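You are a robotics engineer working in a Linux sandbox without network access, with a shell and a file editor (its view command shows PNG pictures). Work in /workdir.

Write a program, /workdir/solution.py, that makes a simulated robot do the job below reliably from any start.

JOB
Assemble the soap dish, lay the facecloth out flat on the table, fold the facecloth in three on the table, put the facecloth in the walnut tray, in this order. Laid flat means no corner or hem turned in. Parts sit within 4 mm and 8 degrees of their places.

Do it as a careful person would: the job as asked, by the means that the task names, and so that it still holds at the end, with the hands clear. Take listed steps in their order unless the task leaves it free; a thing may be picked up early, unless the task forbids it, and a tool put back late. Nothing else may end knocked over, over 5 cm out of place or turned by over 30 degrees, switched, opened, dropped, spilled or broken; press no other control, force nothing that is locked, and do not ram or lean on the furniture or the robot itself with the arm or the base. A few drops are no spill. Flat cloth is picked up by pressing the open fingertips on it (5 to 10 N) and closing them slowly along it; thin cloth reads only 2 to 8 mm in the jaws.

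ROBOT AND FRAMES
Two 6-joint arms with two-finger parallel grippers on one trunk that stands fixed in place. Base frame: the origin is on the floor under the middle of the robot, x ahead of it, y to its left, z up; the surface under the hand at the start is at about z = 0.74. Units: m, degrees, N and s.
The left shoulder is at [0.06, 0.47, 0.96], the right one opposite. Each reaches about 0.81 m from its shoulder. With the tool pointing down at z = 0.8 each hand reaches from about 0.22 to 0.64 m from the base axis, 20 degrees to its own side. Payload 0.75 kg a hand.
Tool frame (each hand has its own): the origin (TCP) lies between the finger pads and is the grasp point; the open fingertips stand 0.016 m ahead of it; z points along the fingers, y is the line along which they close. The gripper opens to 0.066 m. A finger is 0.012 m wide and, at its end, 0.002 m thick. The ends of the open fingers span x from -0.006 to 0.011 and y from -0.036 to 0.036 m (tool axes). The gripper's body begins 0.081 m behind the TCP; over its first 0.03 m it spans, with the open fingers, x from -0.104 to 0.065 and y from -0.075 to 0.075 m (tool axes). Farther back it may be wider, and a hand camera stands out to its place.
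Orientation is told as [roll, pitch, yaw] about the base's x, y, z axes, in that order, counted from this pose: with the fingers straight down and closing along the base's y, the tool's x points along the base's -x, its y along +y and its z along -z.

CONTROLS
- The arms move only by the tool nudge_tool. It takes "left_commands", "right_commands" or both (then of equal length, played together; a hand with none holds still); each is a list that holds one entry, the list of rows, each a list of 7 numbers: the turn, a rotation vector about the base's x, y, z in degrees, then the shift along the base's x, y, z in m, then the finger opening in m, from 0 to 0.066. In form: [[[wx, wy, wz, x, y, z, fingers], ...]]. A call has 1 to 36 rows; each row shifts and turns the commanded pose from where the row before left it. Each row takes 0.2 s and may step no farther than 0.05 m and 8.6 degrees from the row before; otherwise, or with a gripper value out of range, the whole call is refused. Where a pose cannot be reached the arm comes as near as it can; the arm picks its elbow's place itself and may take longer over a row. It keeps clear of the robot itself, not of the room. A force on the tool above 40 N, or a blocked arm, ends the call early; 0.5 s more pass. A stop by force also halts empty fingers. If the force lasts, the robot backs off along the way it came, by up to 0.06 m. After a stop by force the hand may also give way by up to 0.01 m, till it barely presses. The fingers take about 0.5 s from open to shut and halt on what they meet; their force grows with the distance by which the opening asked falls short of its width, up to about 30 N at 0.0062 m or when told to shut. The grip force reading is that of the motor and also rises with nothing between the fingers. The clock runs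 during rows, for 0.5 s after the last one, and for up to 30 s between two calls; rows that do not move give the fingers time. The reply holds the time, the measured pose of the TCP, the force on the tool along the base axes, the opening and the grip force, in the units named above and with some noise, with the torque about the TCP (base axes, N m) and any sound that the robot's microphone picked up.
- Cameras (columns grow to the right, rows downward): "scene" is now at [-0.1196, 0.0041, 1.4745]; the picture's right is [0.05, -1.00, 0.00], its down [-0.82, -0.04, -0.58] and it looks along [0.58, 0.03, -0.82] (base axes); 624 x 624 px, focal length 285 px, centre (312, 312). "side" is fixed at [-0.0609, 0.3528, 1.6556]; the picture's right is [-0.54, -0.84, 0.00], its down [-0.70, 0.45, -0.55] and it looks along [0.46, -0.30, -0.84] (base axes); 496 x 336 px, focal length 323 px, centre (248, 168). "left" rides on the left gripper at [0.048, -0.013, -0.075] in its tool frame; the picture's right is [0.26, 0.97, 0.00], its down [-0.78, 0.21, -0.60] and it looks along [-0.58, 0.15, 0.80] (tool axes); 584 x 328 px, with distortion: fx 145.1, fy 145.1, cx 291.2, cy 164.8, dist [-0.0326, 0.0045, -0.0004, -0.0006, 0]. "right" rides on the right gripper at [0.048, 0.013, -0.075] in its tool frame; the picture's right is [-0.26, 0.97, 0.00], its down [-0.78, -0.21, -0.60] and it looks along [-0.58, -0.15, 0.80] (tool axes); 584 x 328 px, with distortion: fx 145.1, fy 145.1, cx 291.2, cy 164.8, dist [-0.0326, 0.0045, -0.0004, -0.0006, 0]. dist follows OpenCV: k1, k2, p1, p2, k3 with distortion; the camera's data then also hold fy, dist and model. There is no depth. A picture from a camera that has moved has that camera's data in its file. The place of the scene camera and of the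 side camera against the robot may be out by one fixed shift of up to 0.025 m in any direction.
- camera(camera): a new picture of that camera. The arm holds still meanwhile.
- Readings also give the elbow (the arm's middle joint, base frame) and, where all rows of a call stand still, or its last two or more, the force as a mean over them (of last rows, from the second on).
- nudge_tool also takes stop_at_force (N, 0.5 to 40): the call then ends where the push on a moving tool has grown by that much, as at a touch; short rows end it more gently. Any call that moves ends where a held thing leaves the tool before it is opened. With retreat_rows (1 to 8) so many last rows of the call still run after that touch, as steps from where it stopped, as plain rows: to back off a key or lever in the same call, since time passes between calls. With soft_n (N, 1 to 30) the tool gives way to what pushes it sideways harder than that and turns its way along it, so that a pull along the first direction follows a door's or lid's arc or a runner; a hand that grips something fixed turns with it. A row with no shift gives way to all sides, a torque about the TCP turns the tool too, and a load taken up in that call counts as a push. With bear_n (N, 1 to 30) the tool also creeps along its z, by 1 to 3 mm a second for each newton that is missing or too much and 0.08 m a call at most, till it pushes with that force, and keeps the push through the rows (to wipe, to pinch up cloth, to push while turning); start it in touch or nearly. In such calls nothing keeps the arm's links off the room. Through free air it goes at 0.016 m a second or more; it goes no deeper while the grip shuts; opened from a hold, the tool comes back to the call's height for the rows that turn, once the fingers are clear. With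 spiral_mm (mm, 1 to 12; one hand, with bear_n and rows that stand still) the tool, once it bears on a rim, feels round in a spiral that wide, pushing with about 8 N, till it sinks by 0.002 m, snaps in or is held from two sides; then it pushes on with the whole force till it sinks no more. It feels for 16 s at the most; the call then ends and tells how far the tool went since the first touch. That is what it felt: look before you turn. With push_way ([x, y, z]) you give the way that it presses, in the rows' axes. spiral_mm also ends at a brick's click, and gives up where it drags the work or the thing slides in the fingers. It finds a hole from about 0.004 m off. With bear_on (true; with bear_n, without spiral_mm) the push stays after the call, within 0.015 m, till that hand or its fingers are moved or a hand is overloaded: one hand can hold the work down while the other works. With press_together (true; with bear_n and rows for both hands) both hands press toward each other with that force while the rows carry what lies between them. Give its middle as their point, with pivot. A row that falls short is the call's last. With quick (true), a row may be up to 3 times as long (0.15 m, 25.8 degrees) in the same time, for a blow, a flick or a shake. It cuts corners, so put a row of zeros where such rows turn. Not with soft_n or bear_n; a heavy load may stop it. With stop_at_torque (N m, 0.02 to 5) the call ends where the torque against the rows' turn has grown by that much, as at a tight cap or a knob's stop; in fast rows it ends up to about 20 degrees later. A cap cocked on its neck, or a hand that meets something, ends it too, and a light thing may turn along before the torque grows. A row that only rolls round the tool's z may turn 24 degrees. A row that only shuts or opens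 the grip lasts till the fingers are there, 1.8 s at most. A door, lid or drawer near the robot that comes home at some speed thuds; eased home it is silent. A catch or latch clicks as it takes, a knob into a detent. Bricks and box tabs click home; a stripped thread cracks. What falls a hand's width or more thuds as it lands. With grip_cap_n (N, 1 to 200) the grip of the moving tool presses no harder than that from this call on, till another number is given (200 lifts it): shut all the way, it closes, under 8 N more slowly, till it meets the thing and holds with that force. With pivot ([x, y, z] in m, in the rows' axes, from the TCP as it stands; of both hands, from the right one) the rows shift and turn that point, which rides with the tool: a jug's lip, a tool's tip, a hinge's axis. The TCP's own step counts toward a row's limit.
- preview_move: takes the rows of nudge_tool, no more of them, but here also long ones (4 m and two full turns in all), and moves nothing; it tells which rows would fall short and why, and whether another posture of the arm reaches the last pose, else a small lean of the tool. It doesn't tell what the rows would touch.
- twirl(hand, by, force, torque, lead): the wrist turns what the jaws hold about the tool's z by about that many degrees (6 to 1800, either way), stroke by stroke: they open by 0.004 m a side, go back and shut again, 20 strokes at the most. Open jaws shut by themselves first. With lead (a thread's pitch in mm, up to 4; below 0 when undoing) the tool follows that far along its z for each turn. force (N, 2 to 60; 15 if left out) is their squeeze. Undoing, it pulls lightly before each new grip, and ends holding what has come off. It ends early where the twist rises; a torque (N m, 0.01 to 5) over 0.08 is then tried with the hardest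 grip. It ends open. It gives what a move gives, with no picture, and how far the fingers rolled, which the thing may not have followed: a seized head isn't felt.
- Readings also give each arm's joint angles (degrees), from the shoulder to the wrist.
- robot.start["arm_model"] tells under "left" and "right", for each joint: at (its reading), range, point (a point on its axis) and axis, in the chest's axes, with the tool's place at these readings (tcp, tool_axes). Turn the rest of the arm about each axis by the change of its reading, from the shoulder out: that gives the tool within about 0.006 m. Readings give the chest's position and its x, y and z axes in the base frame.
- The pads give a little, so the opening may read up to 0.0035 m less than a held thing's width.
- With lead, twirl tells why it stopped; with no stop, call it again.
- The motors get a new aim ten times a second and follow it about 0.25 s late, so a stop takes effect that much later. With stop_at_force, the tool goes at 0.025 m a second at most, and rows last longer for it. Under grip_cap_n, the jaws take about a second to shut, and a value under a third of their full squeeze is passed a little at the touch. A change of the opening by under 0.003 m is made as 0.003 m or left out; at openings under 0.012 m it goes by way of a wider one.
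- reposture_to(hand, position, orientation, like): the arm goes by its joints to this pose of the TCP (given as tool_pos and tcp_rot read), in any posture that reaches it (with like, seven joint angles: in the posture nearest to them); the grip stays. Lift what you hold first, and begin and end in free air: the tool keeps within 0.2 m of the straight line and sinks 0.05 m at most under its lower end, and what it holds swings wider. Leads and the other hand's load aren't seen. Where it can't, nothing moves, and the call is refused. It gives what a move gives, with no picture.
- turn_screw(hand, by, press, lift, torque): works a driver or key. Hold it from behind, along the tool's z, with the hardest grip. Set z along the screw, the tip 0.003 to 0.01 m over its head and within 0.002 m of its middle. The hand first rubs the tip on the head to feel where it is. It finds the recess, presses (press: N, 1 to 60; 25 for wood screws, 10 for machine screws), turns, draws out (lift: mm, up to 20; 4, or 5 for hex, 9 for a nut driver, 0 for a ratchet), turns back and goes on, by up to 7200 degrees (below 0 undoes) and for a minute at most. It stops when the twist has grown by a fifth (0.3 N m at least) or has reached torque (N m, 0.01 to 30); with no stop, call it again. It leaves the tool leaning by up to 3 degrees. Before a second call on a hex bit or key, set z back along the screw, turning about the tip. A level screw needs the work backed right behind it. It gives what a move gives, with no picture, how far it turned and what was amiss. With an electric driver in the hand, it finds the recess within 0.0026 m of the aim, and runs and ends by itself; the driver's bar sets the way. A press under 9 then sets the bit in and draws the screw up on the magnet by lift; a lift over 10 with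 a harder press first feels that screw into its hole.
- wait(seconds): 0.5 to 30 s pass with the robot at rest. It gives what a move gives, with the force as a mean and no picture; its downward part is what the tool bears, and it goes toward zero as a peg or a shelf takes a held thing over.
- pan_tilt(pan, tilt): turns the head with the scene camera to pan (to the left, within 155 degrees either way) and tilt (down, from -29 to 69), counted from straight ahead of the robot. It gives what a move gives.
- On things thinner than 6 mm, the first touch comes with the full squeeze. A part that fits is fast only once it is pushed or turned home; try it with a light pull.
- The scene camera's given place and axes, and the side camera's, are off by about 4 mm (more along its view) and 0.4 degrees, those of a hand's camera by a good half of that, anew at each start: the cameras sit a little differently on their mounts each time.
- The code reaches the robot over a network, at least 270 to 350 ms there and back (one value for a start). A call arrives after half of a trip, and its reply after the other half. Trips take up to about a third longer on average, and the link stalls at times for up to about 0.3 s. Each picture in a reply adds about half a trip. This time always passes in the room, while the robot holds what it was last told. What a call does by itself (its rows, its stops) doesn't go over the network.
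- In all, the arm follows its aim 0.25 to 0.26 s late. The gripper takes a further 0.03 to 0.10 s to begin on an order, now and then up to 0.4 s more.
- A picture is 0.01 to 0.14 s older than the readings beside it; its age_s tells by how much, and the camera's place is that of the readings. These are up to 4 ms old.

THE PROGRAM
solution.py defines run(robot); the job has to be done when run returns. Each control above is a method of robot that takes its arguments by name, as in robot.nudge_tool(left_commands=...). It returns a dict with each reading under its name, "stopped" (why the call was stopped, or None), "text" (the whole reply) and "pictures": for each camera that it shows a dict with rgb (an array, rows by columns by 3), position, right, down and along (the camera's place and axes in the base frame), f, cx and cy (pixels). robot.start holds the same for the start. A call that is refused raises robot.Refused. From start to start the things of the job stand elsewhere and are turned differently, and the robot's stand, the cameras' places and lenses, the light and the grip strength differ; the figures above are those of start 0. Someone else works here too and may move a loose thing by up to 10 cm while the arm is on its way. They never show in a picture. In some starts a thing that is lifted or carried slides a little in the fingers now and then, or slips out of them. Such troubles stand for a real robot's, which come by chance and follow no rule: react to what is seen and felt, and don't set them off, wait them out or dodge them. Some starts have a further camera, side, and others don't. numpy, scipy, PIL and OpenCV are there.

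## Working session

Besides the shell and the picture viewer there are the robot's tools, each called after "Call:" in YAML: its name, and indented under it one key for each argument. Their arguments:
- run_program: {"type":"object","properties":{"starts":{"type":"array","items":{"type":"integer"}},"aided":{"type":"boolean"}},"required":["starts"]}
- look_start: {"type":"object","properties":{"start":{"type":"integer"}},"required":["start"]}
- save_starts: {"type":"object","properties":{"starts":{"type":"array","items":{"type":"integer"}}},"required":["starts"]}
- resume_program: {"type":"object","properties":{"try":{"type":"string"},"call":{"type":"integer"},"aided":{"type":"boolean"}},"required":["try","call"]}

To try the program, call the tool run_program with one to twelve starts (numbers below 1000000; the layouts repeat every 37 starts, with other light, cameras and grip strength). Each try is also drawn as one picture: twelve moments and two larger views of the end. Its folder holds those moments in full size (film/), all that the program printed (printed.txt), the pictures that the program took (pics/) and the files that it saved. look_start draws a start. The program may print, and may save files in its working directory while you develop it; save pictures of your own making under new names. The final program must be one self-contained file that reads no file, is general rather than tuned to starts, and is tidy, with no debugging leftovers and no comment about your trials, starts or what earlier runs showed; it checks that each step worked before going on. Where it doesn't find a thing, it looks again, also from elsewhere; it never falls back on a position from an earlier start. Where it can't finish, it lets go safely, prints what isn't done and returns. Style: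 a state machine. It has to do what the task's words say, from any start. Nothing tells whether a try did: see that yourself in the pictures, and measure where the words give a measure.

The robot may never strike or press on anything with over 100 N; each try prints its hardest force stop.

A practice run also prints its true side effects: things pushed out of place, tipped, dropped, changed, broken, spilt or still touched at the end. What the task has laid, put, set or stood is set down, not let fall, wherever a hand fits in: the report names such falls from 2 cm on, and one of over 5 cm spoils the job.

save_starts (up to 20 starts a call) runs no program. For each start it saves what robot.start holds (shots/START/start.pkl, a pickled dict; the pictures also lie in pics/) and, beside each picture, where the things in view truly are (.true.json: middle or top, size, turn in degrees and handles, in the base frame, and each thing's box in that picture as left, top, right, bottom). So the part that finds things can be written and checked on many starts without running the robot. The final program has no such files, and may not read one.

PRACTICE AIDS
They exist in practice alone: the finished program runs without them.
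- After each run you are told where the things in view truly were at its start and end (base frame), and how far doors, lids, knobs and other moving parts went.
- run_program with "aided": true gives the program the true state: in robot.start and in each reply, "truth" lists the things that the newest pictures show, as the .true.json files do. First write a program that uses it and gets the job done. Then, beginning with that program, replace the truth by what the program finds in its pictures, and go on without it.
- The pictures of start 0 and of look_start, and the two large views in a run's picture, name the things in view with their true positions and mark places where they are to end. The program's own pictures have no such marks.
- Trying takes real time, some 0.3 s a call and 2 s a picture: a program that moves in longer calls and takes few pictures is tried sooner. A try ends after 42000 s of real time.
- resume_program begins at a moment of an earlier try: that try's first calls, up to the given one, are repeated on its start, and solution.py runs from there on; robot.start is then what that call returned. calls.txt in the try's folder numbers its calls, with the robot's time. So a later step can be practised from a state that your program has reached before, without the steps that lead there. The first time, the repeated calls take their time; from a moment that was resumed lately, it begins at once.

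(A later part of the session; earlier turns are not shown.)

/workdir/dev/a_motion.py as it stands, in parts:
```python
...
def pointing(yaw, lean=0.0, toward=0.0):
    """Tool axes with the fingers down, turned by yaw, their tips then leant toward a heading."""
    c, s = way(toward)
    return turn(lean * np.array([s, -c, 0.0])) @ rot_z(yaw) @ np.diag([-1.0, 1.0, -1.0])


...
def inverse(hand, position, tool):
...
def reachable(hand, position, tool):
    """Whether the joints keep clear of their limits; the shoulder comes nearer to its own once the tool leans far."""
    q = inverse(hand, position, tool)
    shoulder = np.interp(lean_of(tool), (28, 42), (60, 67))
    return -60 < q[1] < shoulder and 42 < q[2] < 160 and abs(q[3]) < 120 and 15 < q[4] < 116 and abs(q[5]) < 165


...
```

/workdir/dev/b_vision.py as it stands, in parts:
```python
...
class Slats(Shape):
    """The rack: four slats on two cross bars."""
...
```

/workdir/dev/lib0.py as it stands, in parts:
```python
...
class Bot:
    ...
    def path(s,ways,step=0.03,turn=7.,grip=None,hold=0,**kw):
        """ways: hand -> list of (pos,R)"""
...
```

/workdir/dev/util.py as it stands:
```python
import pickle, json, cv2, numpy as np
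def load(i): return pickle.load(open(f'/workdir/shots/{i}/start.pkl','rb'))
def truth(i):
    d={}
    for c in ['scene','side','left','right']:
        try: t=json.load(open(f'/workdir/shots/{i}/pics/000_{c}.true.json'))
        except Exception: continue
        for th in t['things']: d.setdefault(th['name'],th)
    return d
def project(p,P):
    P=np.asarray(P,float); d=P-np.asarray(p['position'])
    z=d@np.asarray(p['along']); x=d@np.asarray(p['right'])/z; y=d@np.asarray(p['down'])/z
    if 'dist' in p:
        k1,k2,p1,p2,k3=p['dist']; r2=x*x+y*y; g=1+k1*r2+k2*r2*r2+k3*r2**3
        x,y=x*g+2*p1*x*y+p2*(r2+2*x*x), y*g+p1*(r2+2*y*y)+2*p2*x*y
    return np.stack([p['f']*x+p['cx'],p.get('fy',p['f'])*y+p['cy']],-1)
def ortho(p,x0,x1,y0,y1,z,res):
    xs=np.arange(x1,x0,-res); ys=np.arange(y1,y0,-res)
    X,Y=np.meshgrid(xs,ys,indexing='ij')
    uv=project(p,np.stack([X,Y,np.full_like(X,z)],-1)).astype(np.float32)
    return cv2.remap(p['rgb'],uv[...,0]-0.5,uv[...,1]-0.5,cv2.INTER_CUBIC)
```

```bash
cd /workdir && cat runs/081_start2/log.txt | cut -c1-200; grep -n -i "stop\|force" runs/081_start2/calls.txt | head; python3 - <<'E'
import pickle,glob,sys
sys.path.insert(0,'dev')
import exp
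for n in (0,3,2):
  print(n)
  for f in sorted(glob.glob('runs/081_start%d/p0*.pkl'%n)):
    d=pickle.load(open(f,'rb'))
    r=d['reading']; t=d['truth']
    print('  ',f.split('/')[-1][:18],r['t'],r['left_tool_pos'],r['left_grip_width'],r.get('stopped'),*[(k[:6],t[k]['centre'],t[k].get('tilt')) for k in t if 'soap' in k and 'tray' not in k])
E
```

```text
      dish [282.7 267.5 745.7] yaw 1.8 tilt 0.1 quality 1.00
      dish [282.7 267.9 745.3] yaw 1.9 tilt 0.1 quality 1.00
      rack [293.9 353.1 745.4] yaw 7.1 tilt 0.1 quality 1.00
      rack [293.8 352.8 746.6] yaw 7.2 tilt 0.0 quality 1.00
      off [-1.1  0.7 -1.6]
      lean 40.2 [0.276 0.355 0.746]
   after dish [0.289, 0.268, 0.755] y2.0 t0 | rack [0.286, 0.356, 0.769] y-142.0 t166 | soap [0.281, 0.426, 0.758] y2.0 t0 |
      on its back 0.88 against 0.76 True
      rack [278.8 353.9 778.6] yaw 38.6 tilt 13.7 quality 0.88
      on its back 0.88 against 0.83 True
      rack [278.7 353.9 778.8] yaw 38.6 tilt 13.7 quality 0.88
      on its back 0.88 against 0.84 True
      rack [279.3 354.2 778.9] yaw 38.5 tilt 13.8 quality 0.88
      off [-0.5 -1.2  0.3]
      off [-0.1 -0.1  0.6] held [43.8  0.4  6.8] tilt 13.8 q 0.99
      off [ 0.5 -1.2 -3.1] held [43.2  0.3  7.1] tilt 0.5 q 0.69
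      off [-1.2  0.6  1.3] held [43.7  0.2  6.9] tilt 0.3 q 0.99
   mess ('dish', 0, 0, 0, 0.008) dish [0.289, 0.268, 0.755] y2.0 t0 | rack [0.287, 0.269, 0.762] y-178.0 t180 | soap [0.281, 0.426, 0.758] y2.0 t0 |
spoilt at call 48
== assemble pic 12 call 48 t 91.0
      on its back 0.98 against 0.74 True
      rack [281.4 268.6 772. ] yaw 1.7 tilt 0.1 quality 0.98
      dish [282.7 268.2 746. ] yaw 1.9 tilt 0.0 quality 1.00
      on its back 0.99 against 0.74 True
      rack [281.2 268.8 772.3] yaw 1.7 tilt 0.1 quality 0.99
      on its back 0.93 against 0.64 True
      rack [281.5 268.5 772.1] yaw 1.7 tilt 0.1 quality 0.93
      off [-2.1  0.9 -0.6]
      lean 0.5 [0.276 0.355 0.746]
      off [ 1.2  1.2 -0.1] held [-38.2  -0.1   9.6] tilt 0.3 q 0.87
      off [ 1.2 -1.8  3.3] held [-38.2  -0.2   9.3] tilt 0.5 q 0.88
      off [0.2 0.6 0.4] held [-38.3  -0.6   9.9] tilt 0.2 q 1.00
   after dish [0.288, 0.27, 0.755] y1.0 t0 | rack [0.281, 0.357, 0.756] y-178.0 t180 | soap [0.281, 0.426, 0.758] y2.0 t0 |
assemble p12 c73  TURN
== assemble pic 19 call 73 t 124.8
      dish [281.9 269.6 745.1] yaw 0.9 tilt 0.1 quality 1.00
      on its back 1.00 against 0.84 True
      rack [275.  356.5 766.5] yaw 1.5 tilt 0.1 quality 1.00
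      on its back 1.00 against 0.69 True
      rack [274.5 355.9 767.2] yaw 1.8 tilt 0.1 quality 1.00
      off [ 1.1  2.3 -0.3]
      lean 40.2 [0.276 0.355 0.746]
   after dish [0.288, 0.27, 0.755] y1.0 t0 | rack [0.279, 0.354, 0.772] y-142.0 t27 | soap [0.281, 0.425, 0.758] y2.0 t0 |
assemble p19 c93  TURN SWING40
== assemble pic 23 call 93 t 171.7
      dish [281.5 269.4 745.1] yaw 1.0 tilt 0.1 quality 0.96
      on its back 0.50 against 0.87 False
      rack [269.  357.2 761.6] yaw 38.1 tilt 25.7 quality 0.87
      on its back 0.63 against 0.87 False
      rack [269.1 357.  761.5] yaw 38.0 tilt 25.6 quality 0.87
      on its back 0.49 against 0.87 False
      rack [269.  356.9 763.1] yaw 38.3 tilt 26.5 quality 0.87
      off [ 0.4 -1.5 -1.1]
      off [ 1.1 -1.1 -0.5] held [ 4.   1.3 26.9] tilt 26.0 q 0.90
      off [ 0.4  0.6 -2.5] held [ 3.9  0.5 26.8] tilt 10.0 q 0.92
      off [-1.5  1.1 -0.2] held [ 3.9  0.4 26.8] tilt 9.9 q 0.93
      dish again [ 0.4 -0.2 -0. ] 0.24 of 0.28
      off [-0.8  1.3 -0.3] held [ 3.7  0.5 26.6] tilt 10.3 q 0.94
      off [ 0.1  1.9 -0.6] held [ 4.   0.5 26.6] tilt 10.1 q 0.94
      off [-0.5 -2.2  0.5] held [ 3.9  0.2 26.3] tilt 0.3 q 0.93
assemble p23 c128  put rack
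== assemble pic 33 call 128 t 220.3
      rack [287.5 267.1 751.2] yaw 1.0 tilt 0.0 quality 1.00
      dish round rack [282.1 266.5 745.1] yaw 1.0 quality 1.00
      rack [287.5 267.  751.3] yaw 1.0 tilt 0.0 quality 1.00
      rack [287.3 267.1 751.6] yaw 1.0 tilt 0.1 quality 0.97
      off [-0.5  0.8  0.3]
      off [ 2.4 -1.1  2.6] held [ 3.3  0.2 29.5] tilt 0.4 q 0.83
      off [-0.1  2.5  0.5] held [ 3.2  0.2 29.4] tilt 10.2 q 0.96
      off [ 0.7 -1.3 -0.7] held [ 3.2  0.1 29.4] tilt 10.0 q 0.96
      dish again [ 0.   1.1 -0. ] 0.34 of 0.34
      off [-0.5  0.3 -0.8] held [ 3.   0.4 29.6] tilt 10.1 q 0.95
      off [-1.2  2.  -0.2] held [ 3.3 -0.  29.3] tilt 10.6 q 0.95
      off [ 0.1 -1.   0.3] held [ 3.2  0.3 29.7] tilt 0.5 q 0.88
assemble p33 c160  put rack
== assemble pic 42 call 160 t 259.9
      rack [281.8 264.3 751.3] yaw 0.9 tilt 0.0 quality 1.00
      dish round rack [282.3 264.4 745.1] yaw 1.0 quality 0.97
      soap [274.1 424.9 746.4] yaw 1.8 tilt 0.0 quality 1.00
   rack is in dish [0.288, 0.265, 0.755] y1.0 t0 | rack [0.288, 0.264, 0.762] y-179.0 t0 | soap [0.281, 0.425, 0.758] y2.0 t0 |
0
   p000_left_.pkl 11.4 [0.2859, 0.2, 0.8205] 0.066 None ('pink r', [0.285, 0.386, 0.758], 0) ('bamboo', [0.284, 0.298, 0.756], 0) ('china ', [0.283, 0.198, 0.755], 0)
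   p001_left_.pkl 14.9 [0.2899, 0.2948, 0.8234] 0.066 None ('pink r', [0.285, 0.386, 0.758], 0) ('bamboo', [0.284, 0.298, 0.756], 0) ('china ', [0.283, 0.198, 0.755], 0)
   p002_left_.pkl 18.9 [0.3449, 0.2987, 0.7793] 0.066 None ('pink r', [0.285, 0.386, 0.758], 0) ('bamboo', [0.284, 0.298, 0.756], 0) ('china ', [0.283, 0.198, 0.755], 0)
   p003_left_after.pk 53.1 [0.3249, 0.3238, 0.8469] 0.066 None ('pink r', [0.284, 0.388, 0.758], 0) ('bamboo', [0.287, 0.299, 0.756], 180) ('china ', [0.283, 0.198, 0.755], 0)
   p004_left_.pkl 57.1 [0.2869, 0.2993, 0.8208] 0.066 None ('pink r', [0.284, 0.388, 0.758], 0) ('bamboo', [0.287, 0.299, 0.756], 180) ('china ', [0.283, 0.198, 0.755], 0)
   p005_left_.pkl 60.7 [0.2889, 0.3019, 0.8199] 0.066 None ('pink r', [0.284, 0.388, 0.758], 0) ('bamboo', [0.287, 0.299, 0.756], 180) ('china ', [0.283, 0.198, 0.755], 0)
   p006_left_.pkl 65.1 [0.3212, 0.3265, 0.7909] 0.066 None ('pink r', [0.284, 0.388, 0.758], 0) ('bamboo', [0.287, 0.299, 0.756], 180) ('china ', [0.283, 0.198, 0.755], 0)
   p007_left_.pkl 74.5 [0.3241, 0.3271, 0.8168] 0.0568 None ('pink r', [0.284, 0.388, 0.758], 0) ('bamboo', [0.287, 0.3, 0.8], 180) ('china ', [0.283, 0.198, 0.755], 0)
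   p008_left_.pkl 79.8 [0.3318, 0.2991, 0.8137] 0.0568 None ('pink r', [0.284, 0.388, 0.758], 0) ('bamboo', [0.286, 0.299, 0.797], 179) ('china ', [0.283, 0.198, 0.755], 0)
   p009_left_.pkl 83.2 [0.3305, 0.3001, 0.7773] 0.0568 None ('pink r', [0.284, 0.388, 0.758], 0) ('bamboo', [0.285, 0.301, 0.76], 180) ('china ', [0.283, 0.198, 0.755], 0)
   p010_left_mess.pkl 87.2 [0.3299, 0.2997, 0.81] 0.066 None ('pink r', [0.284, 0.388, 0.758], 0) ('bamboo', [0.284, 0.301, 0.756], 180) ('china ', [0.283, 0.198, 0.755], 0)
   p011_left_assemble 90.6 [0.2868, 0.1988, 0.8207] 0.066 None ('pink r', [0.284, 0.388, 0.758], 0) ('bamboo', [0.284, 0.301, 0.756], 180) ('china ', [0.283, 0.198, 0.755], 0)
   p012_left_assemble 94.1 [0.29, 0.2995, 0.823] 0.066 None ('pink r', [0.284, 0.388, 0.758], 0) ('bamboo', [0.284, 0.301, 0.756], 180) ('china ', [0.283, 0.198, 0.755], 0)
   p013_left_assemble 97.9 [0.2875, 0.3027, 0.8213] 0.066 None ('pink r', [0.284, 0.388, 0.758], 0) ('bamboo', [0.284, 0.301, 0.756], 180) ('china ', [0.283, 0.198, 0.755], 0)
   p014_left_assemble 102.8 [0.3473, 0.3, 0.7787] 0.066 None ('pink r', [0.284, 0.388, 0.758], 0) ('bamboo', [0.284, 0.301, 0.756], 180) ('china ', [0.283, 0.198, 0.755], 0)
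   p015_left_after.pk 138.1 [0.3231, 0.3216, 0.8452] 0.066 None ('pink r', [0.284, 0.388, 0.758], 0) ('bamboo', [0.287, 0.297, 0.756], 0) ('china ', [0.283, 0.197, 0.755], 0)
   p016_left_assemble 141.7 [0.2868, 0.1984, 0.8177] 0.066 None ('pink r', [0.284, 0.388, 0.758], 0) ('bamboo', [0.287, 0.297, 0.756], 0) ('china ', [0.283, 0.197, 0.755], 0)
   p017_left_assemble 145.6 [0.2889, 0.2954, 0.8268] 0.066 None ('pink r', [0.284, 0.388, 0.758], 0) ('bamboo', [0.287, 0.297, 0.756], 0) ('china ', [0.283, 0.197, 0.755], 0)
   p018_left_assemble 149.0 [0.2879, 0.3015, 0.7891] 0.066 None ('pink r', [0.284, 0.388, 0.758], 0) ('bamboo', [0.287, 0.297, 0.756], 0) ('china ', [0.283, 0.197, 0.755], 0)
   p019_left_assemble 156.9 [0.2904, 0.2987, 0.8062] 0.0574 None ('pink r', [0.284, 0.388, 0.758], 0) ('bamboo', [0.289, 0.299, 0.793], 8) ('china ', [0.283, 0.197, 0.755], 0)
   p020_left_assemble 162.0 [0.2833, 0.2, 0.8017] 0.0574 None ('pink r', [0.284, 0.388, 0.758], 0) ('bamboo', [0.283, 0.201, 0.789], 10) ('china ', [0.283, 0.197, 0.755], 0)
   p021_left_assemble 165.2 [0.283, 0.1987, 0.7972] 0.0574 None ('pink r', [0.284, 0.388, 0.758], 0) ('bamboo', [0.282, 0.2, 0.784], 10) ('china ', [0.283, 0.197, 0.755], 0)
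   p022_left_assemble 168.5 [0.2844, 0.1971, 0.7906] 0.0574 None ('pink r', [0.284, 0.388, 0.758], 0) ('bamboo', [0.283, 0.198, 0.777], 10) ('china ', [0.283, 0.197, 0.755], 0)
   p023_left_assemble 171.6 [0.2846, 0.1931, 0.7885] 0.0574 None ('pink r', [0.284, 0.388, 0.758], 0) ('bamboo', [0.284, 0.194, 0.775], 10) ('china ', [0.283, 0.197, 0.755], 0)
   p024_left_assemble 176.8 [0.2832, 0.1961, 0.7811] 0.0574 None ('pink r', [0.284, 0.388, 0.758], 0) ('bamboo', [0.283, 0.195, 0.768], 0) ('china ', [0.283, 0.196, 0.755], 0)
   p025_left_assemble 182.8 [0.2893, 0.1988, 0.8308] 0.066 None ('pink r', [0.284, 0.388, 0.758], 0) ('bamboo', [0.283, 0.199, 0.762], 0) ('china ', [0.284, 0.2, 0.755], 0)
   p026_left_assemble 186.9 [0.2877, 0.3835, 0.8224] 0.066 None ('pink r', [0.288, 0.331, 0.758], 0) ('bamboo', [0.283, 0.199, 0.762], 0) ('china ', [0.284, 0.2, 0.755], 0)
   p027_left_assemble 190.2 [0.2917, 0.3327, 0.8231] 0.066 None ('pink r', [0.288, 0.331, 0.758], 0) ('bamboo', [0.283, 0.199, 0.762], 0) ('china ', [0.284, 0.2, 0.755], 0)
3
   p000_left_.pkl 11.8 [0.292, 0.1001, 0.8197] 0.0659 None ('pink r', [0.278, 0.287, 0.758], 0) ('bamboo', [0.283, 0.199, 0.756], 0) ('china ', [0.289, 0.099, 0.755], 0)
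   p001_left_.pkl 15.5 [0.2899, 0.194, 0.8216] 0.0659 None ('pink r', [0.278, 0.287, 0.758], 0) ('bamboo', [0.283, 0.199, 0.756], 0) ('china ', [0.289, 0.099, 0.755], 0)
   p002_left_.pkl 19.7 [0.3458, 0.203, 0.7777] 0.0659 None ('pink r', [0.278, 0.287, 0.758], 0) ('bamboo', [0.283, 0.199, 0.756], 0) ('china ', [0.289, 0.099, 0.755], 0)
   p003_left_after.pk 55.0 [0.3258, 0.2257, 0.8431] 0.0659 None ('pink r', [0.276, 0.29, 0.758], 0) ('bamboo', [0.287, 0.201, 0.756], 180) ('china ', [0.289, 0.099, 0.755], 0)
   p004_left_.pkl 59.2 [0.2883, 0.1953, 0.821] 0.0659 None ('pink r', [0.276, 0.29, 0.758], 0) ('bamboo', [0.287, 0.201, 0.756], 180) ('china ', [0.289, 0.099, 0.755], 0)
   p005_left_.pkl 63.1 [0.2899, 0.198, 0.8205] 0.0659 None ('pink r', [0.276, 0.29, 0.758], 0) ('bamboo', [0.287, 0.201, 0.756], 180) ('china ', [0.289, 0.099, 0.755], 0)
   p006_left_.pkl 67.8 [0.3229, 0.2215, 0.7907] 0.0659 None ('pink r', [0.276, 0.29, 0.758], 0) ('bamboo', [0.287, 0.201, 0.756], 180) ('china ', [0.289, 0.099, 0.755], 0)
   p007_left_.pkl 77.9 [0.3258, 0.2234, 0.8177] 0.057 None ('pink r', [0.276, 0.29, 0.758], 0) ('bamboo', [0.287, 0.201, 0.8], 179) ('china ', [0.289, 0.099, 0.755], 0)
   p008_left_.pkl 83.0 [0.3358, 0.108, 0.8158] 0.057 None ('pink r', [0.276, 0.29, 0.758], 0) ('bamboo', [0.289, 0.108, 0.798], 179) ('china ', [0.289, 0.099, 0.755], 0)
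   p009_left_.pkl 86.3 [0.3354, 0.1055, 0.7976] 0.057 None ('pink r', [0.276, 0.29, 0.758], 0) ('bamboo', [0.29, 0.106, 0.779], 180) ('china ', [0.289, 0.099, 0.755], 0)
   p010_left_mess.pkl 89.9 [0.3365, 0.1052, 0.8334] 0.0659 None ('pink r', [0.276, 0.29, 0.758], 0) ('bamboo', [0.289, 0.106, 0.774], 180) ('china ', [0.289, 0.099, 0.755], 0)
   p011_left_assemble 93.1 [0.294, 0.0923, 0.8243] 0.0659 None ('pink r', [0.276, 0.29, 0.758], 0) ('bamboo', [0.289, 0.106, 0.774], 180) ('china ', [0.289, 0.099, 0.755], 0)
   p012_left_assemble 97.0 [0.2943, 0.1008, 0.8223] 0.0659 None ('pink r', [0.276, 0.29, 0.758], 0) ('bamboo', [0.289, 0.106, 0.774], 180) ('china ', [0.289, 0.099, 0.755], 0)
   p013_left_assemble 102.0 [0.3502, 0.1124, 0.7915] 0.0659 None ('pink r', [0.276, 0.29, 0.758], 0) ('bamboo', [0.289, 0.106, 0.774], 180) ('china ', [0.289, 0.099, 0.755], 0)
   p014_left_after.pk 138.2 [0.3241, 0.2222, 0.847] 0.0659 None ('pink r', [0.276, 0.29, 0.758], 0) ('bamboo', [0.284, 0.201, 0.756], 0) ('china ', [0.289, 0.099, 0.755], 0)
   p015_left_assemble 141.9 [0.2933, 0.0944, 0.8187] 0.0659 None ('pink r', [0.276, 0.29, 0.758], 0) ('bamboo', [0.284, 0.201, 0.756], 0) ('china ', [0.289, 0.099, 0.755], 0)
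   p016_left_assemble 145.9 [0.2895, 0.1956, 0.823] 0.0659 None ('pink r', [0.276, 0.29, 0.758], 0) ('bamboo', [0.284, 0.201, 0.756], 0) ('china ', [0.289, 0.099, 0.755], 0)
   p017_left_assemble 149.4 [0.2884, 0.1981, 0.7922] 0.0659 None ('pink r', [0.276, 0.29, 0.758], 0) ('bamboo', [0.284, 0.201, 0.756], 0) ('china ', [0.289, 0.099, 0.755], 0)
   p018_left_assemble 158.3 [0.2898, 0.198, 0.8077] 0.057 None ('pink r', [0.276, 0.29, 0.758], 0) ('bamboo', [0.284, 0.2, 0.791], 0) ('china ', [0.289, 0.099, 0.755], 0)
   p019_left_assemble 163.8 [0.2967, 0.0925, 0.8054] 0.057 None ('pink r', [0.276, 0.29, 0.758], 0) ('bamboo', [0.289, 0.101, 0.787], 10) ('china ', [0.289, 0.099, 0.755], 0)
   p020_left_assemble 167.2 [0.2966, 0.0915, 0.8019] 0.057 None ('pink r', [0.276, 0.29, 0.758], 0) ('bamboo', [0.289, 0.1, 0.783], 10) ('china ', [0.289, 0.099, 0.755], 0)
   p021_left_assemble 170.7 [0.2952, 0.0922, 0.7942] 0.057 None ('pink r', [0.276, 0.29, 0.758], 0) ('bamboo', [0.288, 0.101, 0.775], 10) ('china ', [0.289, 0.099, 0.755], 0)
   p022_left_assemble 174.1 [0.2959, 0.086, 0.7933] 0.057 None ('pink r', [0.276, 0.29, 0.758], 0) ('bamboo', [0.289, 0.095, 0.774], 10) ('china ', [0.289, 0.097, 0.755], 0)
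   p023_left_assemble 179.4 [0.2914, 0.0888, 0.7811] 0.057 None ('pink r', [0.276, 0.29, 0.758], 0) ('bamboo', [0.286, 0.095, 0.763], 0) ('china ', [0.289, 0.095, 0.755], 0)
   p024_left_assemble 183.3 [0.2973, 0.0923, 0.8125] 0.057 None ('pink r', [0.276, 0.29, 0.758], 0) ('bamboo', [0.29, 0.101, 0.793], 10) ('china ', [0.289, 0.098, 0.755], 0)
   p025_left_assemble 187.3 [0.2965, 0.0905, 0.803] 0.057 None ('pink r', [0.276, 0.29, 0.758], 0) ('bamboo', [0.289, 0.099, 0.784], 10) ('china ', [0.289, 0.098, 0.755], 0)
   p026_left_assemble 190.8 [0.2957, 0.09, 0.7956] 0.057 None ('pink r', [0.276, 0.29, 0.758], 0) ('bamboo', [0.288, 0.099, 0.776], 10) ('china ', [0.289, 0.098, 0.755], 0)
   p027_left_assemble 194.3 [0.2975, 0.0872, 0.7943] 0.057 None ('pink r', [0.276, 0.29, 0.758], 0) ('bamboo', [0.29, 0.096, 0.775], 10) ('china ', [0.289, 0.098, 0.755], 0)
   p028_left_assemble 199.6 [0.2923, 0.0898, 0.7813] 0.057 None ('pink r', [0.276, 0.29, 0.758], 0) ('bamboo', [0.287, 0.096, 0.763], 0) ('china ', [0.289, 0.096, 0.755], 0)
   p029_left_assemble 205.8 [0.2941, 0.0929, 0.8242] 0.0659 None ('pink r', [0.276, 0.29, 0.758], 0) ('bamboo', [0.287, 0.096, 0.762], 0) ('china ', [0.289, 0.096, 0.755], 0)
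   p030_left_assemble 210.1 [0.2876, 0.2828, 0.8275] 0.0659 None ('pink r', [0.267, 0.209, 0.758], 0) ('bamboo', [0.287, 0.096, 0.762], 0) ('china ', [0.289, 0.096, 0.755], 0)
   p031_left_assemble 213.9 [0.2733, 0.208, 0.8212] 0.0659 None ('pink r', [0.267, 0.209, 0.758], 0) ('bamboo', [0.287, 0.096, 0.762], 0) ('china ', [0.289, 0.096, 0.755], 0)
2
   p000_left_.pkl 11.1 [0.2878, 0.2366, 0.8224] 0.0659 None ('pink r', [0.28, 0.426, 0.758], 0) ('bamboo', [0.3, 0.353, 0.756], 0) ('china ', [0.289, 0.268, 0.755], 0)
   p001_left_.pkl 14.6 [0.2923, 0.2623, 0.8227] 0.0659 None ('pink r', [0.28, 0.426, 0.758], 0) ('bamboo', [0.3, 0.353, 0.756], 0) ('china ', [0.289, 0.268, 0.755], 0)
   p002_left_.pkl 17.8 [0.3057, 0.3469, 0.8242] 0.0659 None ('pink r', [0.28, 0.426, 0.758], 0) ('bamboo', [0.3, 0.353, 0.756], 0) ('china ', [0.289, 0.268, 0.755], 0)
   p003_left_.pkl 21.9 [0.3593, 0.3646, 0.7728] 0.0659 None ('pink r', [0.28, 0.426, 0.758], 0) ('bamboo', [0.3, 0.353, 0.756], 0) ('china ', [0.289, 0.268, 0.755], 0)
   p004_left_after.pk 57.2 [0.3207, 0.381, 0.8632] 0.0659 None ('pink r', [0.281, 0.426, 0.758], 0) ('bamboo', [0.286, 0.356, 0.769], 166) ('china ', [0.289, 0.268, 0.755], 0)
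   p005_left_.pkl 61.3 [0.2856, 0.3549, 0.8218] 0.0659 None ('pink r', [0.281, 0.426, 0.758], 0) ('bamboo', [0.286, 0.356, 0.769], 166) ('china ', [0.289, 0.268, 0.755], 0)
   p006_left_.pkl 65.0 [0.2879, 0.3548, 0.8209] 0.0659 None ('pink r', [0.281, 0.426, 0.758], 0) ('bamboo', [0.286, 0.356, 0.769], 166) ('china ', [0.289, 0.268, 0.755], 0)
   p007_left_.pkl 69.4 [0.3216, 0.3717, 0.8075] 0.0659 None ('pink r', [0.281, 0.426, 0.758], 0) ('bamboo', [0.286, 0.356, 0.769], 166) ('china ', [0.289, 0.268, 0.755], 0)
   p008_left_.pkl 78.5 [0.3219, 0.3753, 0.8243] 0.0569 None ('pink r', [0.281, 0.426, 0.758], 0) ('bamboo', [0.286, 0.356, 0.8], 166) ('china ', [0.289, 0.268, 0.755], 0)
   p009_left_.pkl 84.1 [0.3319, 0.2639, 0.8143] 0.0569 None ('pink r', [0.281, 0.426, 0.758], 0) ('bamboo', [0.289, 0.267, 0.797], 180) ('china ', [0.289, 0.268, 0.755], 0)
   p010_left_.pkl 87.4 [0.3303, 0.2642, 0.7846] 0.0569 None ('pink r', [0.281, 0.426, 0.758], 0) ('bamboo', [0.287, 0.269, 0.767], 179) ('china ', [0.289, 0.268, 0.755], 0)
   p011_left_mess.pkl 91.0 [0.3306, 0.2648, 0.8188] 0.0659 None ('pink r', [0.281, 0.426, 0.758], 0) ('bamboo', [0.287, 0.269, 0.762], 180) ('china ', [0.289, 0.268, 0.755], 0)
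   p012_left_assemble 94.1 [0.2941, 0.2661, 0.8242] 0.0659 None ('pink r', [0.281, 0.426, 0.758], 0) ('bamboo', [0.287, 0.269, 0.762], 180) ('china ', [0.289, 0.268, 0.755], 0)
   p013_left_assemble 97.9 [0.2909, 0.2642, 0.8218] 0.0659 None ('pink r', [0.281, 0.426, 0.758], 0) ('bamboo', [0.287, 0.269, 0.762], 180) ('china ', [0.289, 0.268, 0.755], 0)
   p014_left_assemble 102.3 [0.2497, 0.2625, 0.7995] 0.0659 None ('pink r', [0.281, 0.426, 0.758], 0) ('bamboo', [0.287, 0.269, 0.762], 180) ('china ', [0.289, 0.268, 0.755], 0)
   p015_left_assemble 112.0 [0.2498, 0.2637, 0.8124] 0.0569 None ('pink r', [0.281, 0.426, 0.758], 0) ('bamboo', [0.288, 0.27, 0.792], 180) ('china ', [0.288, 0.27, 0.755], 0)
   p016_left_assemble 116.4 [0.2452, 0.3489, 0.8153] 0.0569 None ('pink r', [0.281, 0.426, 0.758], 0) ('bamboo', [0.283, 0.354, 0.796], 179) ('china ', [0.288, 0.27, 0.755], 0)
   p017_left_assemble 119.9 [0.2434, 0.3507, 0.779] 0.0569 None ('pink r', [0.281, 0.426, 0.758], 0) ('bamboo', [0.282, 0.356, 0.76], 180) ('china ', [0.288, 0.27, 0.755], 0)
   p018_left_after.pk 124.8 [0.2427, 0.3544, 0.8505] 0.0659 None ('pink r', [0.281, 0.426, 0.758], 0) ('bamboo', [0.281, 0.357, 0.756], 180) ('china ', [0.288, 0.27, 0.755], 0)
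   p019_left_assemble 128.3 [0.2917, 0.2634, 0.8212] 0.0659 None ('pink r', [0.281, 0.426, 0.758], 0) ('bamboo', [0.281, 0.357, 0.756], 180) ('china ', [0.288, 0.27, 0.755], 0)
   p020_left_assemble 131.6 [0.2871, 0.3498, 0.8254] 0.0659 None ('pink r', [0.281, 0.426, 0.758], 0) ('bamboo', [0.281, 0.357, 0.756], 180) ('china ', [0.288, 0.27, 0.755], 0)
   p021_left_assemble 136.4 [0.3419, 0.3609, 0.7717] 0.0659 None ('pink r', [0.281, 0.426, 0.758], 0) ('bamboo', [0.281, 0.357, 0.756], 180) ('china ', [0.288, 0.27, 0.755], 0)
   p022_left_after.pk 171.7 [0.3171, 0.3818, 0.8614] 0.0659 None ('pink r', [0.281, 0.425, 0.758], 0) ('bamboo', [0.279, 0.354, 0.772], 27) ('china ', [0.288, 0.27, 0.755], 0)
   p023_left_assemble 175.3 [0.2928, 0.2649, 0.8206] 0.0659 None ('pink r', [0.281, 0.425, 0.758], 0) ('bamboo', [0.279, 0.354, 0.772], 27) ('china ', [0.288, 0.27, 0.755], 0)
   p024_left_assemble 179.4 [0.286, 0.3546, 0.8249] 0.0659 None ('pink r', [0.281, 0.425, 0.758], 0) ('bamboo', [0.279, 0.354, 0.772], 27) ('china ', [0.288, 0.27, 0.755], 0)
   p025_left_assemble 183.0 [0.278, 0.3573, 0.8313] 0.0659 None ('pink r', [0.281, 0.425, 0.758], 0) ('bamboo', [0.279, 0.354, 0.772], 27) ('china ', [0.288, 0.27, 0.755], 0)
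   p026_left_assemble 187.4 [0.2942, 0.3475, 0.7981] 0.0659 None ('pink r', [0.281, 0.425, 0.758], 0) ('bamboo', [0.279, 0.354, 0.772], 27) ('china ', [0.288, 0.27, 0.755], 0)
   p027_left_assemble 196.0 [0.2907, 0.3482, 0.8009] 0.0569 None ('pink r', [0.281, 0.425, 0.758], 0) ('bamboo', [0.28, 0.352, 0.788], 26) ('china ', [0.288, 0.269, 0.755], 0)
   p028_left_assemble 201.6 [0.2922, 0.2636, 0.8035] 0.0569 None ('pink r', [0.281, 0.425, 0.758], 0) ('bamboo', [0.287, 0.272, 0.788], 10) ('china ', [0.288, 0.269, 0.755], 0)
   p029_left_assemble 204.9 [0.2902, 0.264, 0.7989] 0.0569 None ('pink r', [0.281, 0.425, 0.758], 0) ('bamboo', [0.286, 0.273, 0.783], 10) ('china ', [0.288, 0.269, 0.755], 0)
   p030_left_assemble 208.2 [0.2906, 0.2638, 0.7895] 0.0569 None ('pink r', [0.281, 0.425, 0.758], 0) ('bamboo', [0.286, 0.273, 0.774], 10) ('china ', [0.288, 0.269, 0.755], 0)
   p031_left_assemble 211.5 [0.2916, 0.2584, 0.7881] 0.0569 None ('pink r', [0.281, 0.425, 0.758], 0) ('bamboo', [0.287, 0.267, 0.772], 10) ('china ', [0.288, 0.269, 0.755], 0)
   p032_left_assemble 216.7 [0.2897, 0.2598, 0.7832] 0.0569 None ('pink r', [0.281, 0.425, 0.758], 0) ('bamboo', [0.287, 0.266, 0.767], 0) ('china ', [0.288, 0.267, 0.755], 0)
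   p033_left_assemble 222.7 [0.2906, 0.2651, 0.8294] 0.0659 None ('pink r', [0.281, 0.425, 0.758], 0) ('bamboo', [0.293, 0.267, 0.762], 0) ('china ', [0.288, 0.267, 0.755], 0)
   p034_left_assemble 226.1 [0.297, 0.2626, 0.822] 0.0659 None ('pink r', [0.281, 0.425, 0.758], 0) ('bamboo', [0.293, 0.267, 0.762], 0) ('china ', [0.288, 0.267, 0.755], 0)
   p035_left_assemble 229.4 [0.2975, 0.2618, 0.7967] 0.0659 None ('pink r', [0.281, 0.425, 0.758], 0) ('bamboo', [0.293, 0.267, 0.762], 0) ('china ', [0.288, 0.267, 0.755], 0)
   p036_left_assemble 237.6 [0.2982, 0.2612, 0.8121] 0.0569 None ('pink r', [0.281, 0.425, 0.758], 0) ('bamboo', [0.295, 0.266, 0.793], 1) ('china ', [0.288, 0.268, 0.755], 0)
   p037_left_assemble 241.1 [0.2916, 0.262, 0.8092] 0.0569 None ('pink r', [0.281, 0.425, 0.758], 0) ('bamboo', [0.288, 0.271, 0.79], 10) ('china ', [0.288, 0.268, 0.755], 0)
   p038_left_assemble 244.5 [0.2919, 0.2581, 0.801] 0.0569 None ('pink r', [0.281, 0.425, 0.758], 0) ('bamboo', [0.288, 0.268, 0.782], 10) ('china ', [0.288, 0.268, 0.755], 0)
   p039_left_assemble 247.8 [0.2905, 0.2593, 0.792] 0.0569 None ('pink r', [0.281, 0.425, 0.758], 0) ('bamboo', [0.287, 0.269, 0.773], 10) ('china ', [0.288, 0.268, 0.755], 0)
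   p040_left_assemble 251.1 [0.2903, 0.2552, 0.7912] 0.0569 None ('pink r', [0.281, 0.425, 0.758], 0) ('bamboo', [0.286, 0.265, 0.772], 10) ('china ', [0.288, 0.267, 0.755], 0)
   p041_left_assemble 256.3 [0.29, 0.2581, 0.7822] 0.0569 None ('pink r', [0.281, 0.425, 0.758], 0) ('bamboo', [0.288, 0.264, 0.763], 1) ('china ', [0.288, 0.265, 0.755], 0)
   p042_left_assemble 262.3 [0.2922, 0.2615, 0.826] 0.0659 None ('pink r', [0.281, 0.425, 0.758], 0) ('bamboo', [0.288, 0.264, 0.762], 0) ('china ', [0.288, 0.265, 0.755], 0)
   p043_left_assemble 266.2 [0.2852, 0.424, 0.825] 0.0659 None ('pink r', [0.281, 0.425, 0.758], 0) ('bamboo', [0.288, 0.264, 0.762], 0) ('china ', [0.288, 0.265, 0.755], 0)
```

View /workdir/runs/081_start2/film.png

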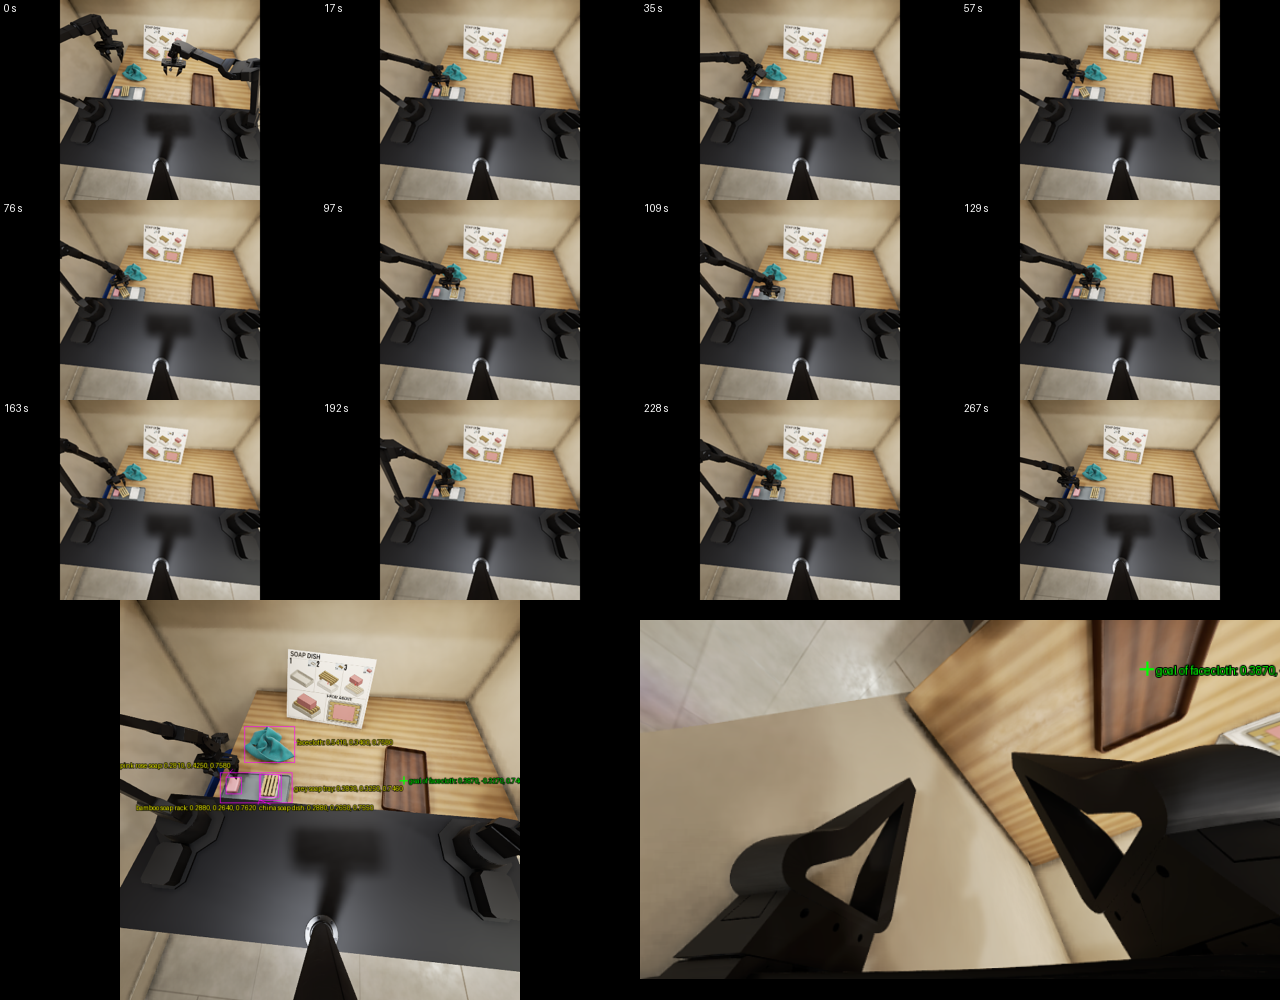

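```bash
cd /workdir && sed -n 1,175p dev/b_vision.py
```

```text
from a_motion import *  # JOIN

# ---------------------------------------------------------------- pictures

TABLE = 0.74
FARTHEST = 0.72
MIDDLE, DEPTH = 0.4, 0.19       # things are looked for this near to this x, between the robot's deck and the leaflet
MIX = np.array([[1 / 3, 2, 0], [1 / 3, -2, 2], [1 / 3, 0, -2]], np.float32)


def shades(rgb):
    """Brightness, redness and yellowness on a log scale, where light and colour cast only add."""
    return np.log(np.asarray(rgb, np.float32) + 12) @ MIX


class View:
    """A picture with its camera. The rows of `axes` are the picture's right, down and along."""

    def __init__(self, picture):
        self.rgb = np.asarray(picture["rgb"], np.float32)
        self.shades = shades(cv2.GaussianBlur(self.rgb, (0, 0), 0.6))
        self.eye = np.array(picture["position"], float)
        u, _, v = np.linalg.svd(np.array([picture["right"], picture["down"], picture["along"]], float))
        self.axes = u @ v
        self.lens = np.array([[picture["f"], 0, picture["cx"] - 0.5],
                              [0, picture.get("fy", picture["f"]), picture["cy"] - 0.5], [0, 0, 1]])
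        self.dist = np.array(picture.get("dist", np.zeros(5)), float)
        self.clear = np.ones(self.rgb.shape[:2], np.float32)

    def posed(self, eye, axes):
        view = copy.copy(self)
        view.eye, view.axes = eye, axes
        return view

    def hide_fingers(self):
        """Marks the black fingers, which reach in from the lower edge of a hand camera's picture."""
        dark = (cv2.blur(self.rgb, (3, 3)).max(2) < 62).astype(np.uint8)
        dark[:int(0.3 * len(dark))] = 0
        bulk = cv2.morphologyEx(dark, cv2.MORPH_OPEN, np.ones((9, 9), np.uint8))
        labels = cv2.connectedComponents(bulk)[1]
        fingers = np.isin(labels, labels[-12][labels[-12] > 0]).astype(np.uint8)
        for _ in range(14):
            fingers = cv2.dilate(fingers, np.ones((3, 3), np.uint8)) & dark
        self.clear = 1.0 - cv2.dilate(fingers, np.ones((7, 7), np.uint8)).astype(np.float32)

    def without(self, *things):
        """The same view with whatever lies behind these things hidden."""
        view = copy.copy(self)
        view.clear = self.clear.copy()
        for thing in things:
            rim = thing.shape.sides()[0]
            pixels = self.pixels(thing.foot + np.vstack([rim, rim + thing.shape.size[2] * UP]) @ thing.axes.T)
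            hull = cv2.convexHull(np.int32(np.round(pixels)))
            cv2.polylines(cv2.fillConvexPoly(view.clear, hull, 0.0), [hull], True, 0.0, 3)
        return view

    def in_sight(self, thing):
        """The share of a thing's outline that nothing hides."""
        points, _, _, weights = thing.shape.outline((self.eye - thing.foot) @ thing.axes)
        clear = self.sample(self.clear, self.pixels(thing.foot + points @ thing.axes.T)[None])[0] > 0.99
        return weights[clear].sum() / weights.sum()

    def shows(self, thing):
        return self.sample(self.clear, self.pixels(np.c_[thing.corners(), [thing.foot[2]] * 4])[None]).sum() > 1.5

    def wood(self):
        """The shades of the bare table top in this picture."""
        pixels = Plan((0.45, 0.0), 0.4, 0.008).pixels(self, TABLE)
        seen = self.sample(self.shades, pixels)[self.sample(self.clear, pixels) > 0.9]
        wood = seen[(seen[:, 0] > 4.6) & (seen[:, 2] > 0.15)]
        return np.median(wood, axis=0) if len(wood) > 50 else shades(WOOD)

    def pixels(self, points, eye=None, axes=None):
        d = (np.asarray(points, float) - (self.eye if eye is None else eye)) @ (self.axes if axes is None else axes).T
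        depth = np.maximum(d[..., 2], 0.3 * np.hypot(d[..., 0], d[..., 1]) + 1e-9)
        x, y = d[..., 0] / depth, d[..., 1] / depth
        k1, k2, p1, p2, k3 = self.dist
        r2 = x * x + y * y
        gain = 1 + r2 * (k1 + r2 * (k2 + r2 * k3))
        x, y = x * gain + 2 * p1 * x * y + p2 * (r2 + 2 * x * x), y * gain + p1 * (r2 + 2 * y * y) + 2 * p2 * x * y
        return np.stack([self.lens[0, 0] * x + self.lens[0, 2], self.lens[1, 1] * y + self.lens[1, 2]], -1)

    def on_level(self, pixels, z):
        flat = cv2.undistortPoints(np.asarray(pixels, float).reshape(-1, 1, 2), self.lens, self.dist)[:, 0]
        rays = np.c_[flat, np.ones(len(flat))] @ self.axes
        return self.eye + rays * ((z - self.eye[2]) / np.minimum(rays[:, 2:], -1e-3))

    def sample(self, image, pixels):
        pixels = np.asarray(pixels, np.float32)
        return cv2.remap(image, pixels[..., 0], pixels[..., 1], cv2.INTER_LINEAR, borderValue=0)


class Plan:
    """A square of the table seen from straight above: rows run along x, columns along y."""

    def __init__(self, centre, half, grain, yaw=0.0):
        self.centre, self.grain = np.array(centre[:2], float), grain
        self.middle = int(round(half / grain))
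        self.turn = rot_z(yaw)[:2, :2]

    def places(self, cells):
        return self.centre + (np.asarray(cells, float) - self.middle) * self.grain @ self.turn.T

    def cells(self, places):
        return (np.asarray(places, float)[..., :2] - self.centre) @ self.turn / self.grain + self.middle

    def grid(self):
        return self.places(np.moveaxis(np.indices((2 * self.middle + 1,) * 2), 0, -1))

    def beyond(self, first, shape):
        """Which cells of a block lie where no thing is looked for."""
        return np.abs(self.places(first + np.moveaxis(np.indices(shape), 0, -1))[..., 0] - MIDDLE) > DEPTH

    def pixels(self, view, z):
        grid = self.grid()
        return view.pixels(np.dstack([grid, np.full(grid.shape[:2], z)]))


# ---------------------------------------------------------------- rigid things

GREY, WOOD, WHITE, SHADOW = (130, 133, 138), (205, 170, 120), (232, 229, 225), (50, 48, 45)


class Shape:
    """A rounded box standing on its foot. `tell` weighs the shades so that the box is the higher."""

    def __init__(self, size, colour, tell, corner, rounding=0.0, taper=0.0, grounds=(GREY, WOOD)):
        self.size, self.colour, self.tell = np.array(size), colour, np.array(tell, np.float32)
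        self.corner, self.rounding, self.taper, self.grounds = corner, rounding, taper, grounds
        self.count = (self.size / 2 - corner) / 0.002

    def profile(self, colours, wood):
        """From the colours along lines across its outline, a value that falls where they leave it."""
        return colours / colours.max(1, keepdims=True) @ MIX @ self.tell

    def pattern(self, x, y, ground):
        inside = (np.abs(x) < self.size[0] / 2) & (np.abs(y) < self.size[1] / 2)
        return np.where(inside[..., None], self.colour, ground)

    def sides(self):
        """Points of the footprint's straight sides and their outward normals."""
        points, normals = [], []
        for k in (0, 1):
            run = self.size[1 - k] / 2 - self.corner
            along = np.linspace(-run, run, int(np.clip(round(self.count[1 - k]), 8, 30)))
            for sign in (-1, 1):
                points.append(np.outer(along, np.eye(3)[1 - k]) + sign * self.size[k] / 2 * np.eye(3)[k])
                normals.append(np.tile(sign * np.eye(3)[k], (len(along), 1)))
        return np.vstack(points), np.vstack(normals)

    def outline(self, eye):
        """Points of the outline seen from `eye`, their tangents, outward normals and weights."""
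        points, normals = self.sides()
        top = points + (self.size[2] - self.rounding) * UP - self.rounding * normals
        foot = points + self.rounding * UP - (self.rounding + self.taper) * normals
        tangents = np.cross(UP, normals)
        facing = np.einsum("ij,ij->i", np.cross(tangents, top - foot), eye - top) > 0
        core = np.where(facing[:, None], foot, top)
        across = np.cross(tangents, eye - core)
        across /= np.linalg.norm(across, axis=1, keepdims=True)
        return core + self.rounding * across, tangents, across, np.where(facing, 0.35, 1.0)


class Slats(Shape):
    """The rack: four slats on two cross bars."""
    WIDTH, PITCH, THICKNESS = 0.010, 0.016, 0.008
    SLATS, BAR = (np.arange(4) - 1.5) * PITCH, 0.04     # from the rack's middle to theirs

    def profile(self, colours, wood):
        _, red, yellow = np.moveaxis(np.log(colours) @ MIX - wood, -1, 0)
        bamboo = colours.mean(-1) * np.clip((yellow + 0.55) / 0.45, 0, 1)
        return bamboo / np.maximum(bamboo.max(1, keepdims=True), 0.5 * np.exp(wood[0]))

    def pattern(self, x, y, ground):
```

```bash
cd /workdir && cat > dev/t_spot.py <<'E'
import sys; sys.path.insert(0,'/workdir/dev')
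from exp import *
def arc_of(spot,lean):
    arc=[]
    for share in np.linspace(1, 0.05, 6):
        tool = pointing(SWING_WAY, 15 + share * (180 - STEEPEST - lean - 15), SWING_WAY)
        run, rise = (2 * Slats.BAR + 0.007) * way(share * STEEPEST)
        grip = spot + at((Slats.BAR - run) * way(SWING_WAY), 0.005 + rise)
        arc.append((grip - tool @ (PAD - 0.004 * UP), tool))
    return arc
for lean in (40,30):
  print(lean)
  for x in (0.25,0.28,0.31,0.34,0.38):
    print(x,*['%5.2f:%s'%(y,''.join('.#'[not reachable('left',*p)] for p in arc_of(np.array([x,y,0.743]),lean))) for y in np.arange(-0.15,0.46,0.05)])
for y in (-0.1,0,0.1,0.2,0.3,0.4):
    print(y,[inverse('left',*p).round(0) for p in arc_of(np.array([0.28,y,0.743]),40)[::5]])
E
python3 dev/t_spot.py
```

```text
40
0.25 -0.15:###### -0.10:.....# -0.05:......  0.00:......  0.05:......  0.10:......  0.15:......  0.20:......  0.25:......  0.30:......  0.35:......  0.40:##....  0.45:#####.
0.28 -0.15:###### -0.10:###### -0.05:......  0.00:......  0.05:......  0.10:......  0.15:......  0.20:......  0.25:......  0.30:......  0.35:......  0.40:#.....  0.45:####..
0.31 -0.15:###### -0.10:###### -0.05:......  0.00:......  0.05:......  0.10:......  0.15:......  0.20:......  0.25:......  0.30:......  0.35:......  0.40:......  0.45:##....
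0.34 -0.15:###### -0.10:###### -0.05:######  0.00:......  0.05:......  0.10:......  0.15:......  0.20:......  0.25:......  0.30:......  0.35:......  0.40:......  0.45:......
0.38 -0.15:###### -0.10:###### -0.05:######  0.00:###.##  0.05:......  0.10:......  0.15:......  0.20:......  0.25:......  0.30:......  0.35:......  0.40:......  0.45:......
30
0.25 -0.15:###### -0.10:#....# -0.05:......  0.00:......  0.05:......  0.10:......  0.15:......  0.20:......  0.25:......  0.30:......  0.35:#.....  0.40:###...  0.45:#####.
0.28 -0.15:###### -0.10:###### -0.05:......  0.00:......  0.05:......  0.10:......  0.15:......  0.20:......  0.25:......  0.30:......  0.35:......  0.40:##....  0.45:####..
0.31 -0.15:###### -0.10:###### -0.05:#.....  0.00:......  0.05:......  0.10:......  0.15:......  0.20:......  0.25:......  0.30:......  0.35:......  0.40:......  0.45:###...
0.34 -0.15:###### -0.10:###### -0.05:######  0.00:......  0.05:......  0.10:......  0.15:......  0.20:......  0.25:......  0.30:......  0.35:......  0.40:......  0.45:......
0.38 -0.15:###### -0.10:###### -0.05:######  0.00:######  0.05:#.....  0.10:......  0.15:......  0.20:......  0.25:......  0.30:......  0.35:......  0.40:......  0.45:#.....
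-0.1 [array([-51.,  70.,  40., -71.,  84., 109.]), array([-59.,  66.,  38., -18.,  74.,  88.])]
0 [array([-44.,  53.,  75., -69.,  84., 129.]), array([-53.,  46.,  78., -21.,  57., 101.])]
0.1 [array([-35.,  44.,  95., -64.,  86., 141.]), array([-45.,  35., 101., -24.,  49., 113.])]
0.2 [array([-23.,  39., 108., -55.,  88., 151.]), array([-34.,  27., 117., -24.,  44., 127.])]
0.3 [array([ -8.,  36., 115., -43.,  91., 159.]), array([-19.,  22., 127., -22.,  43., 141.])]
0.4 [array([  7.,  36., 115., -29.,  95., 165.]), array([ -1.,  21., 131., -16.,  44., 154.])]
```

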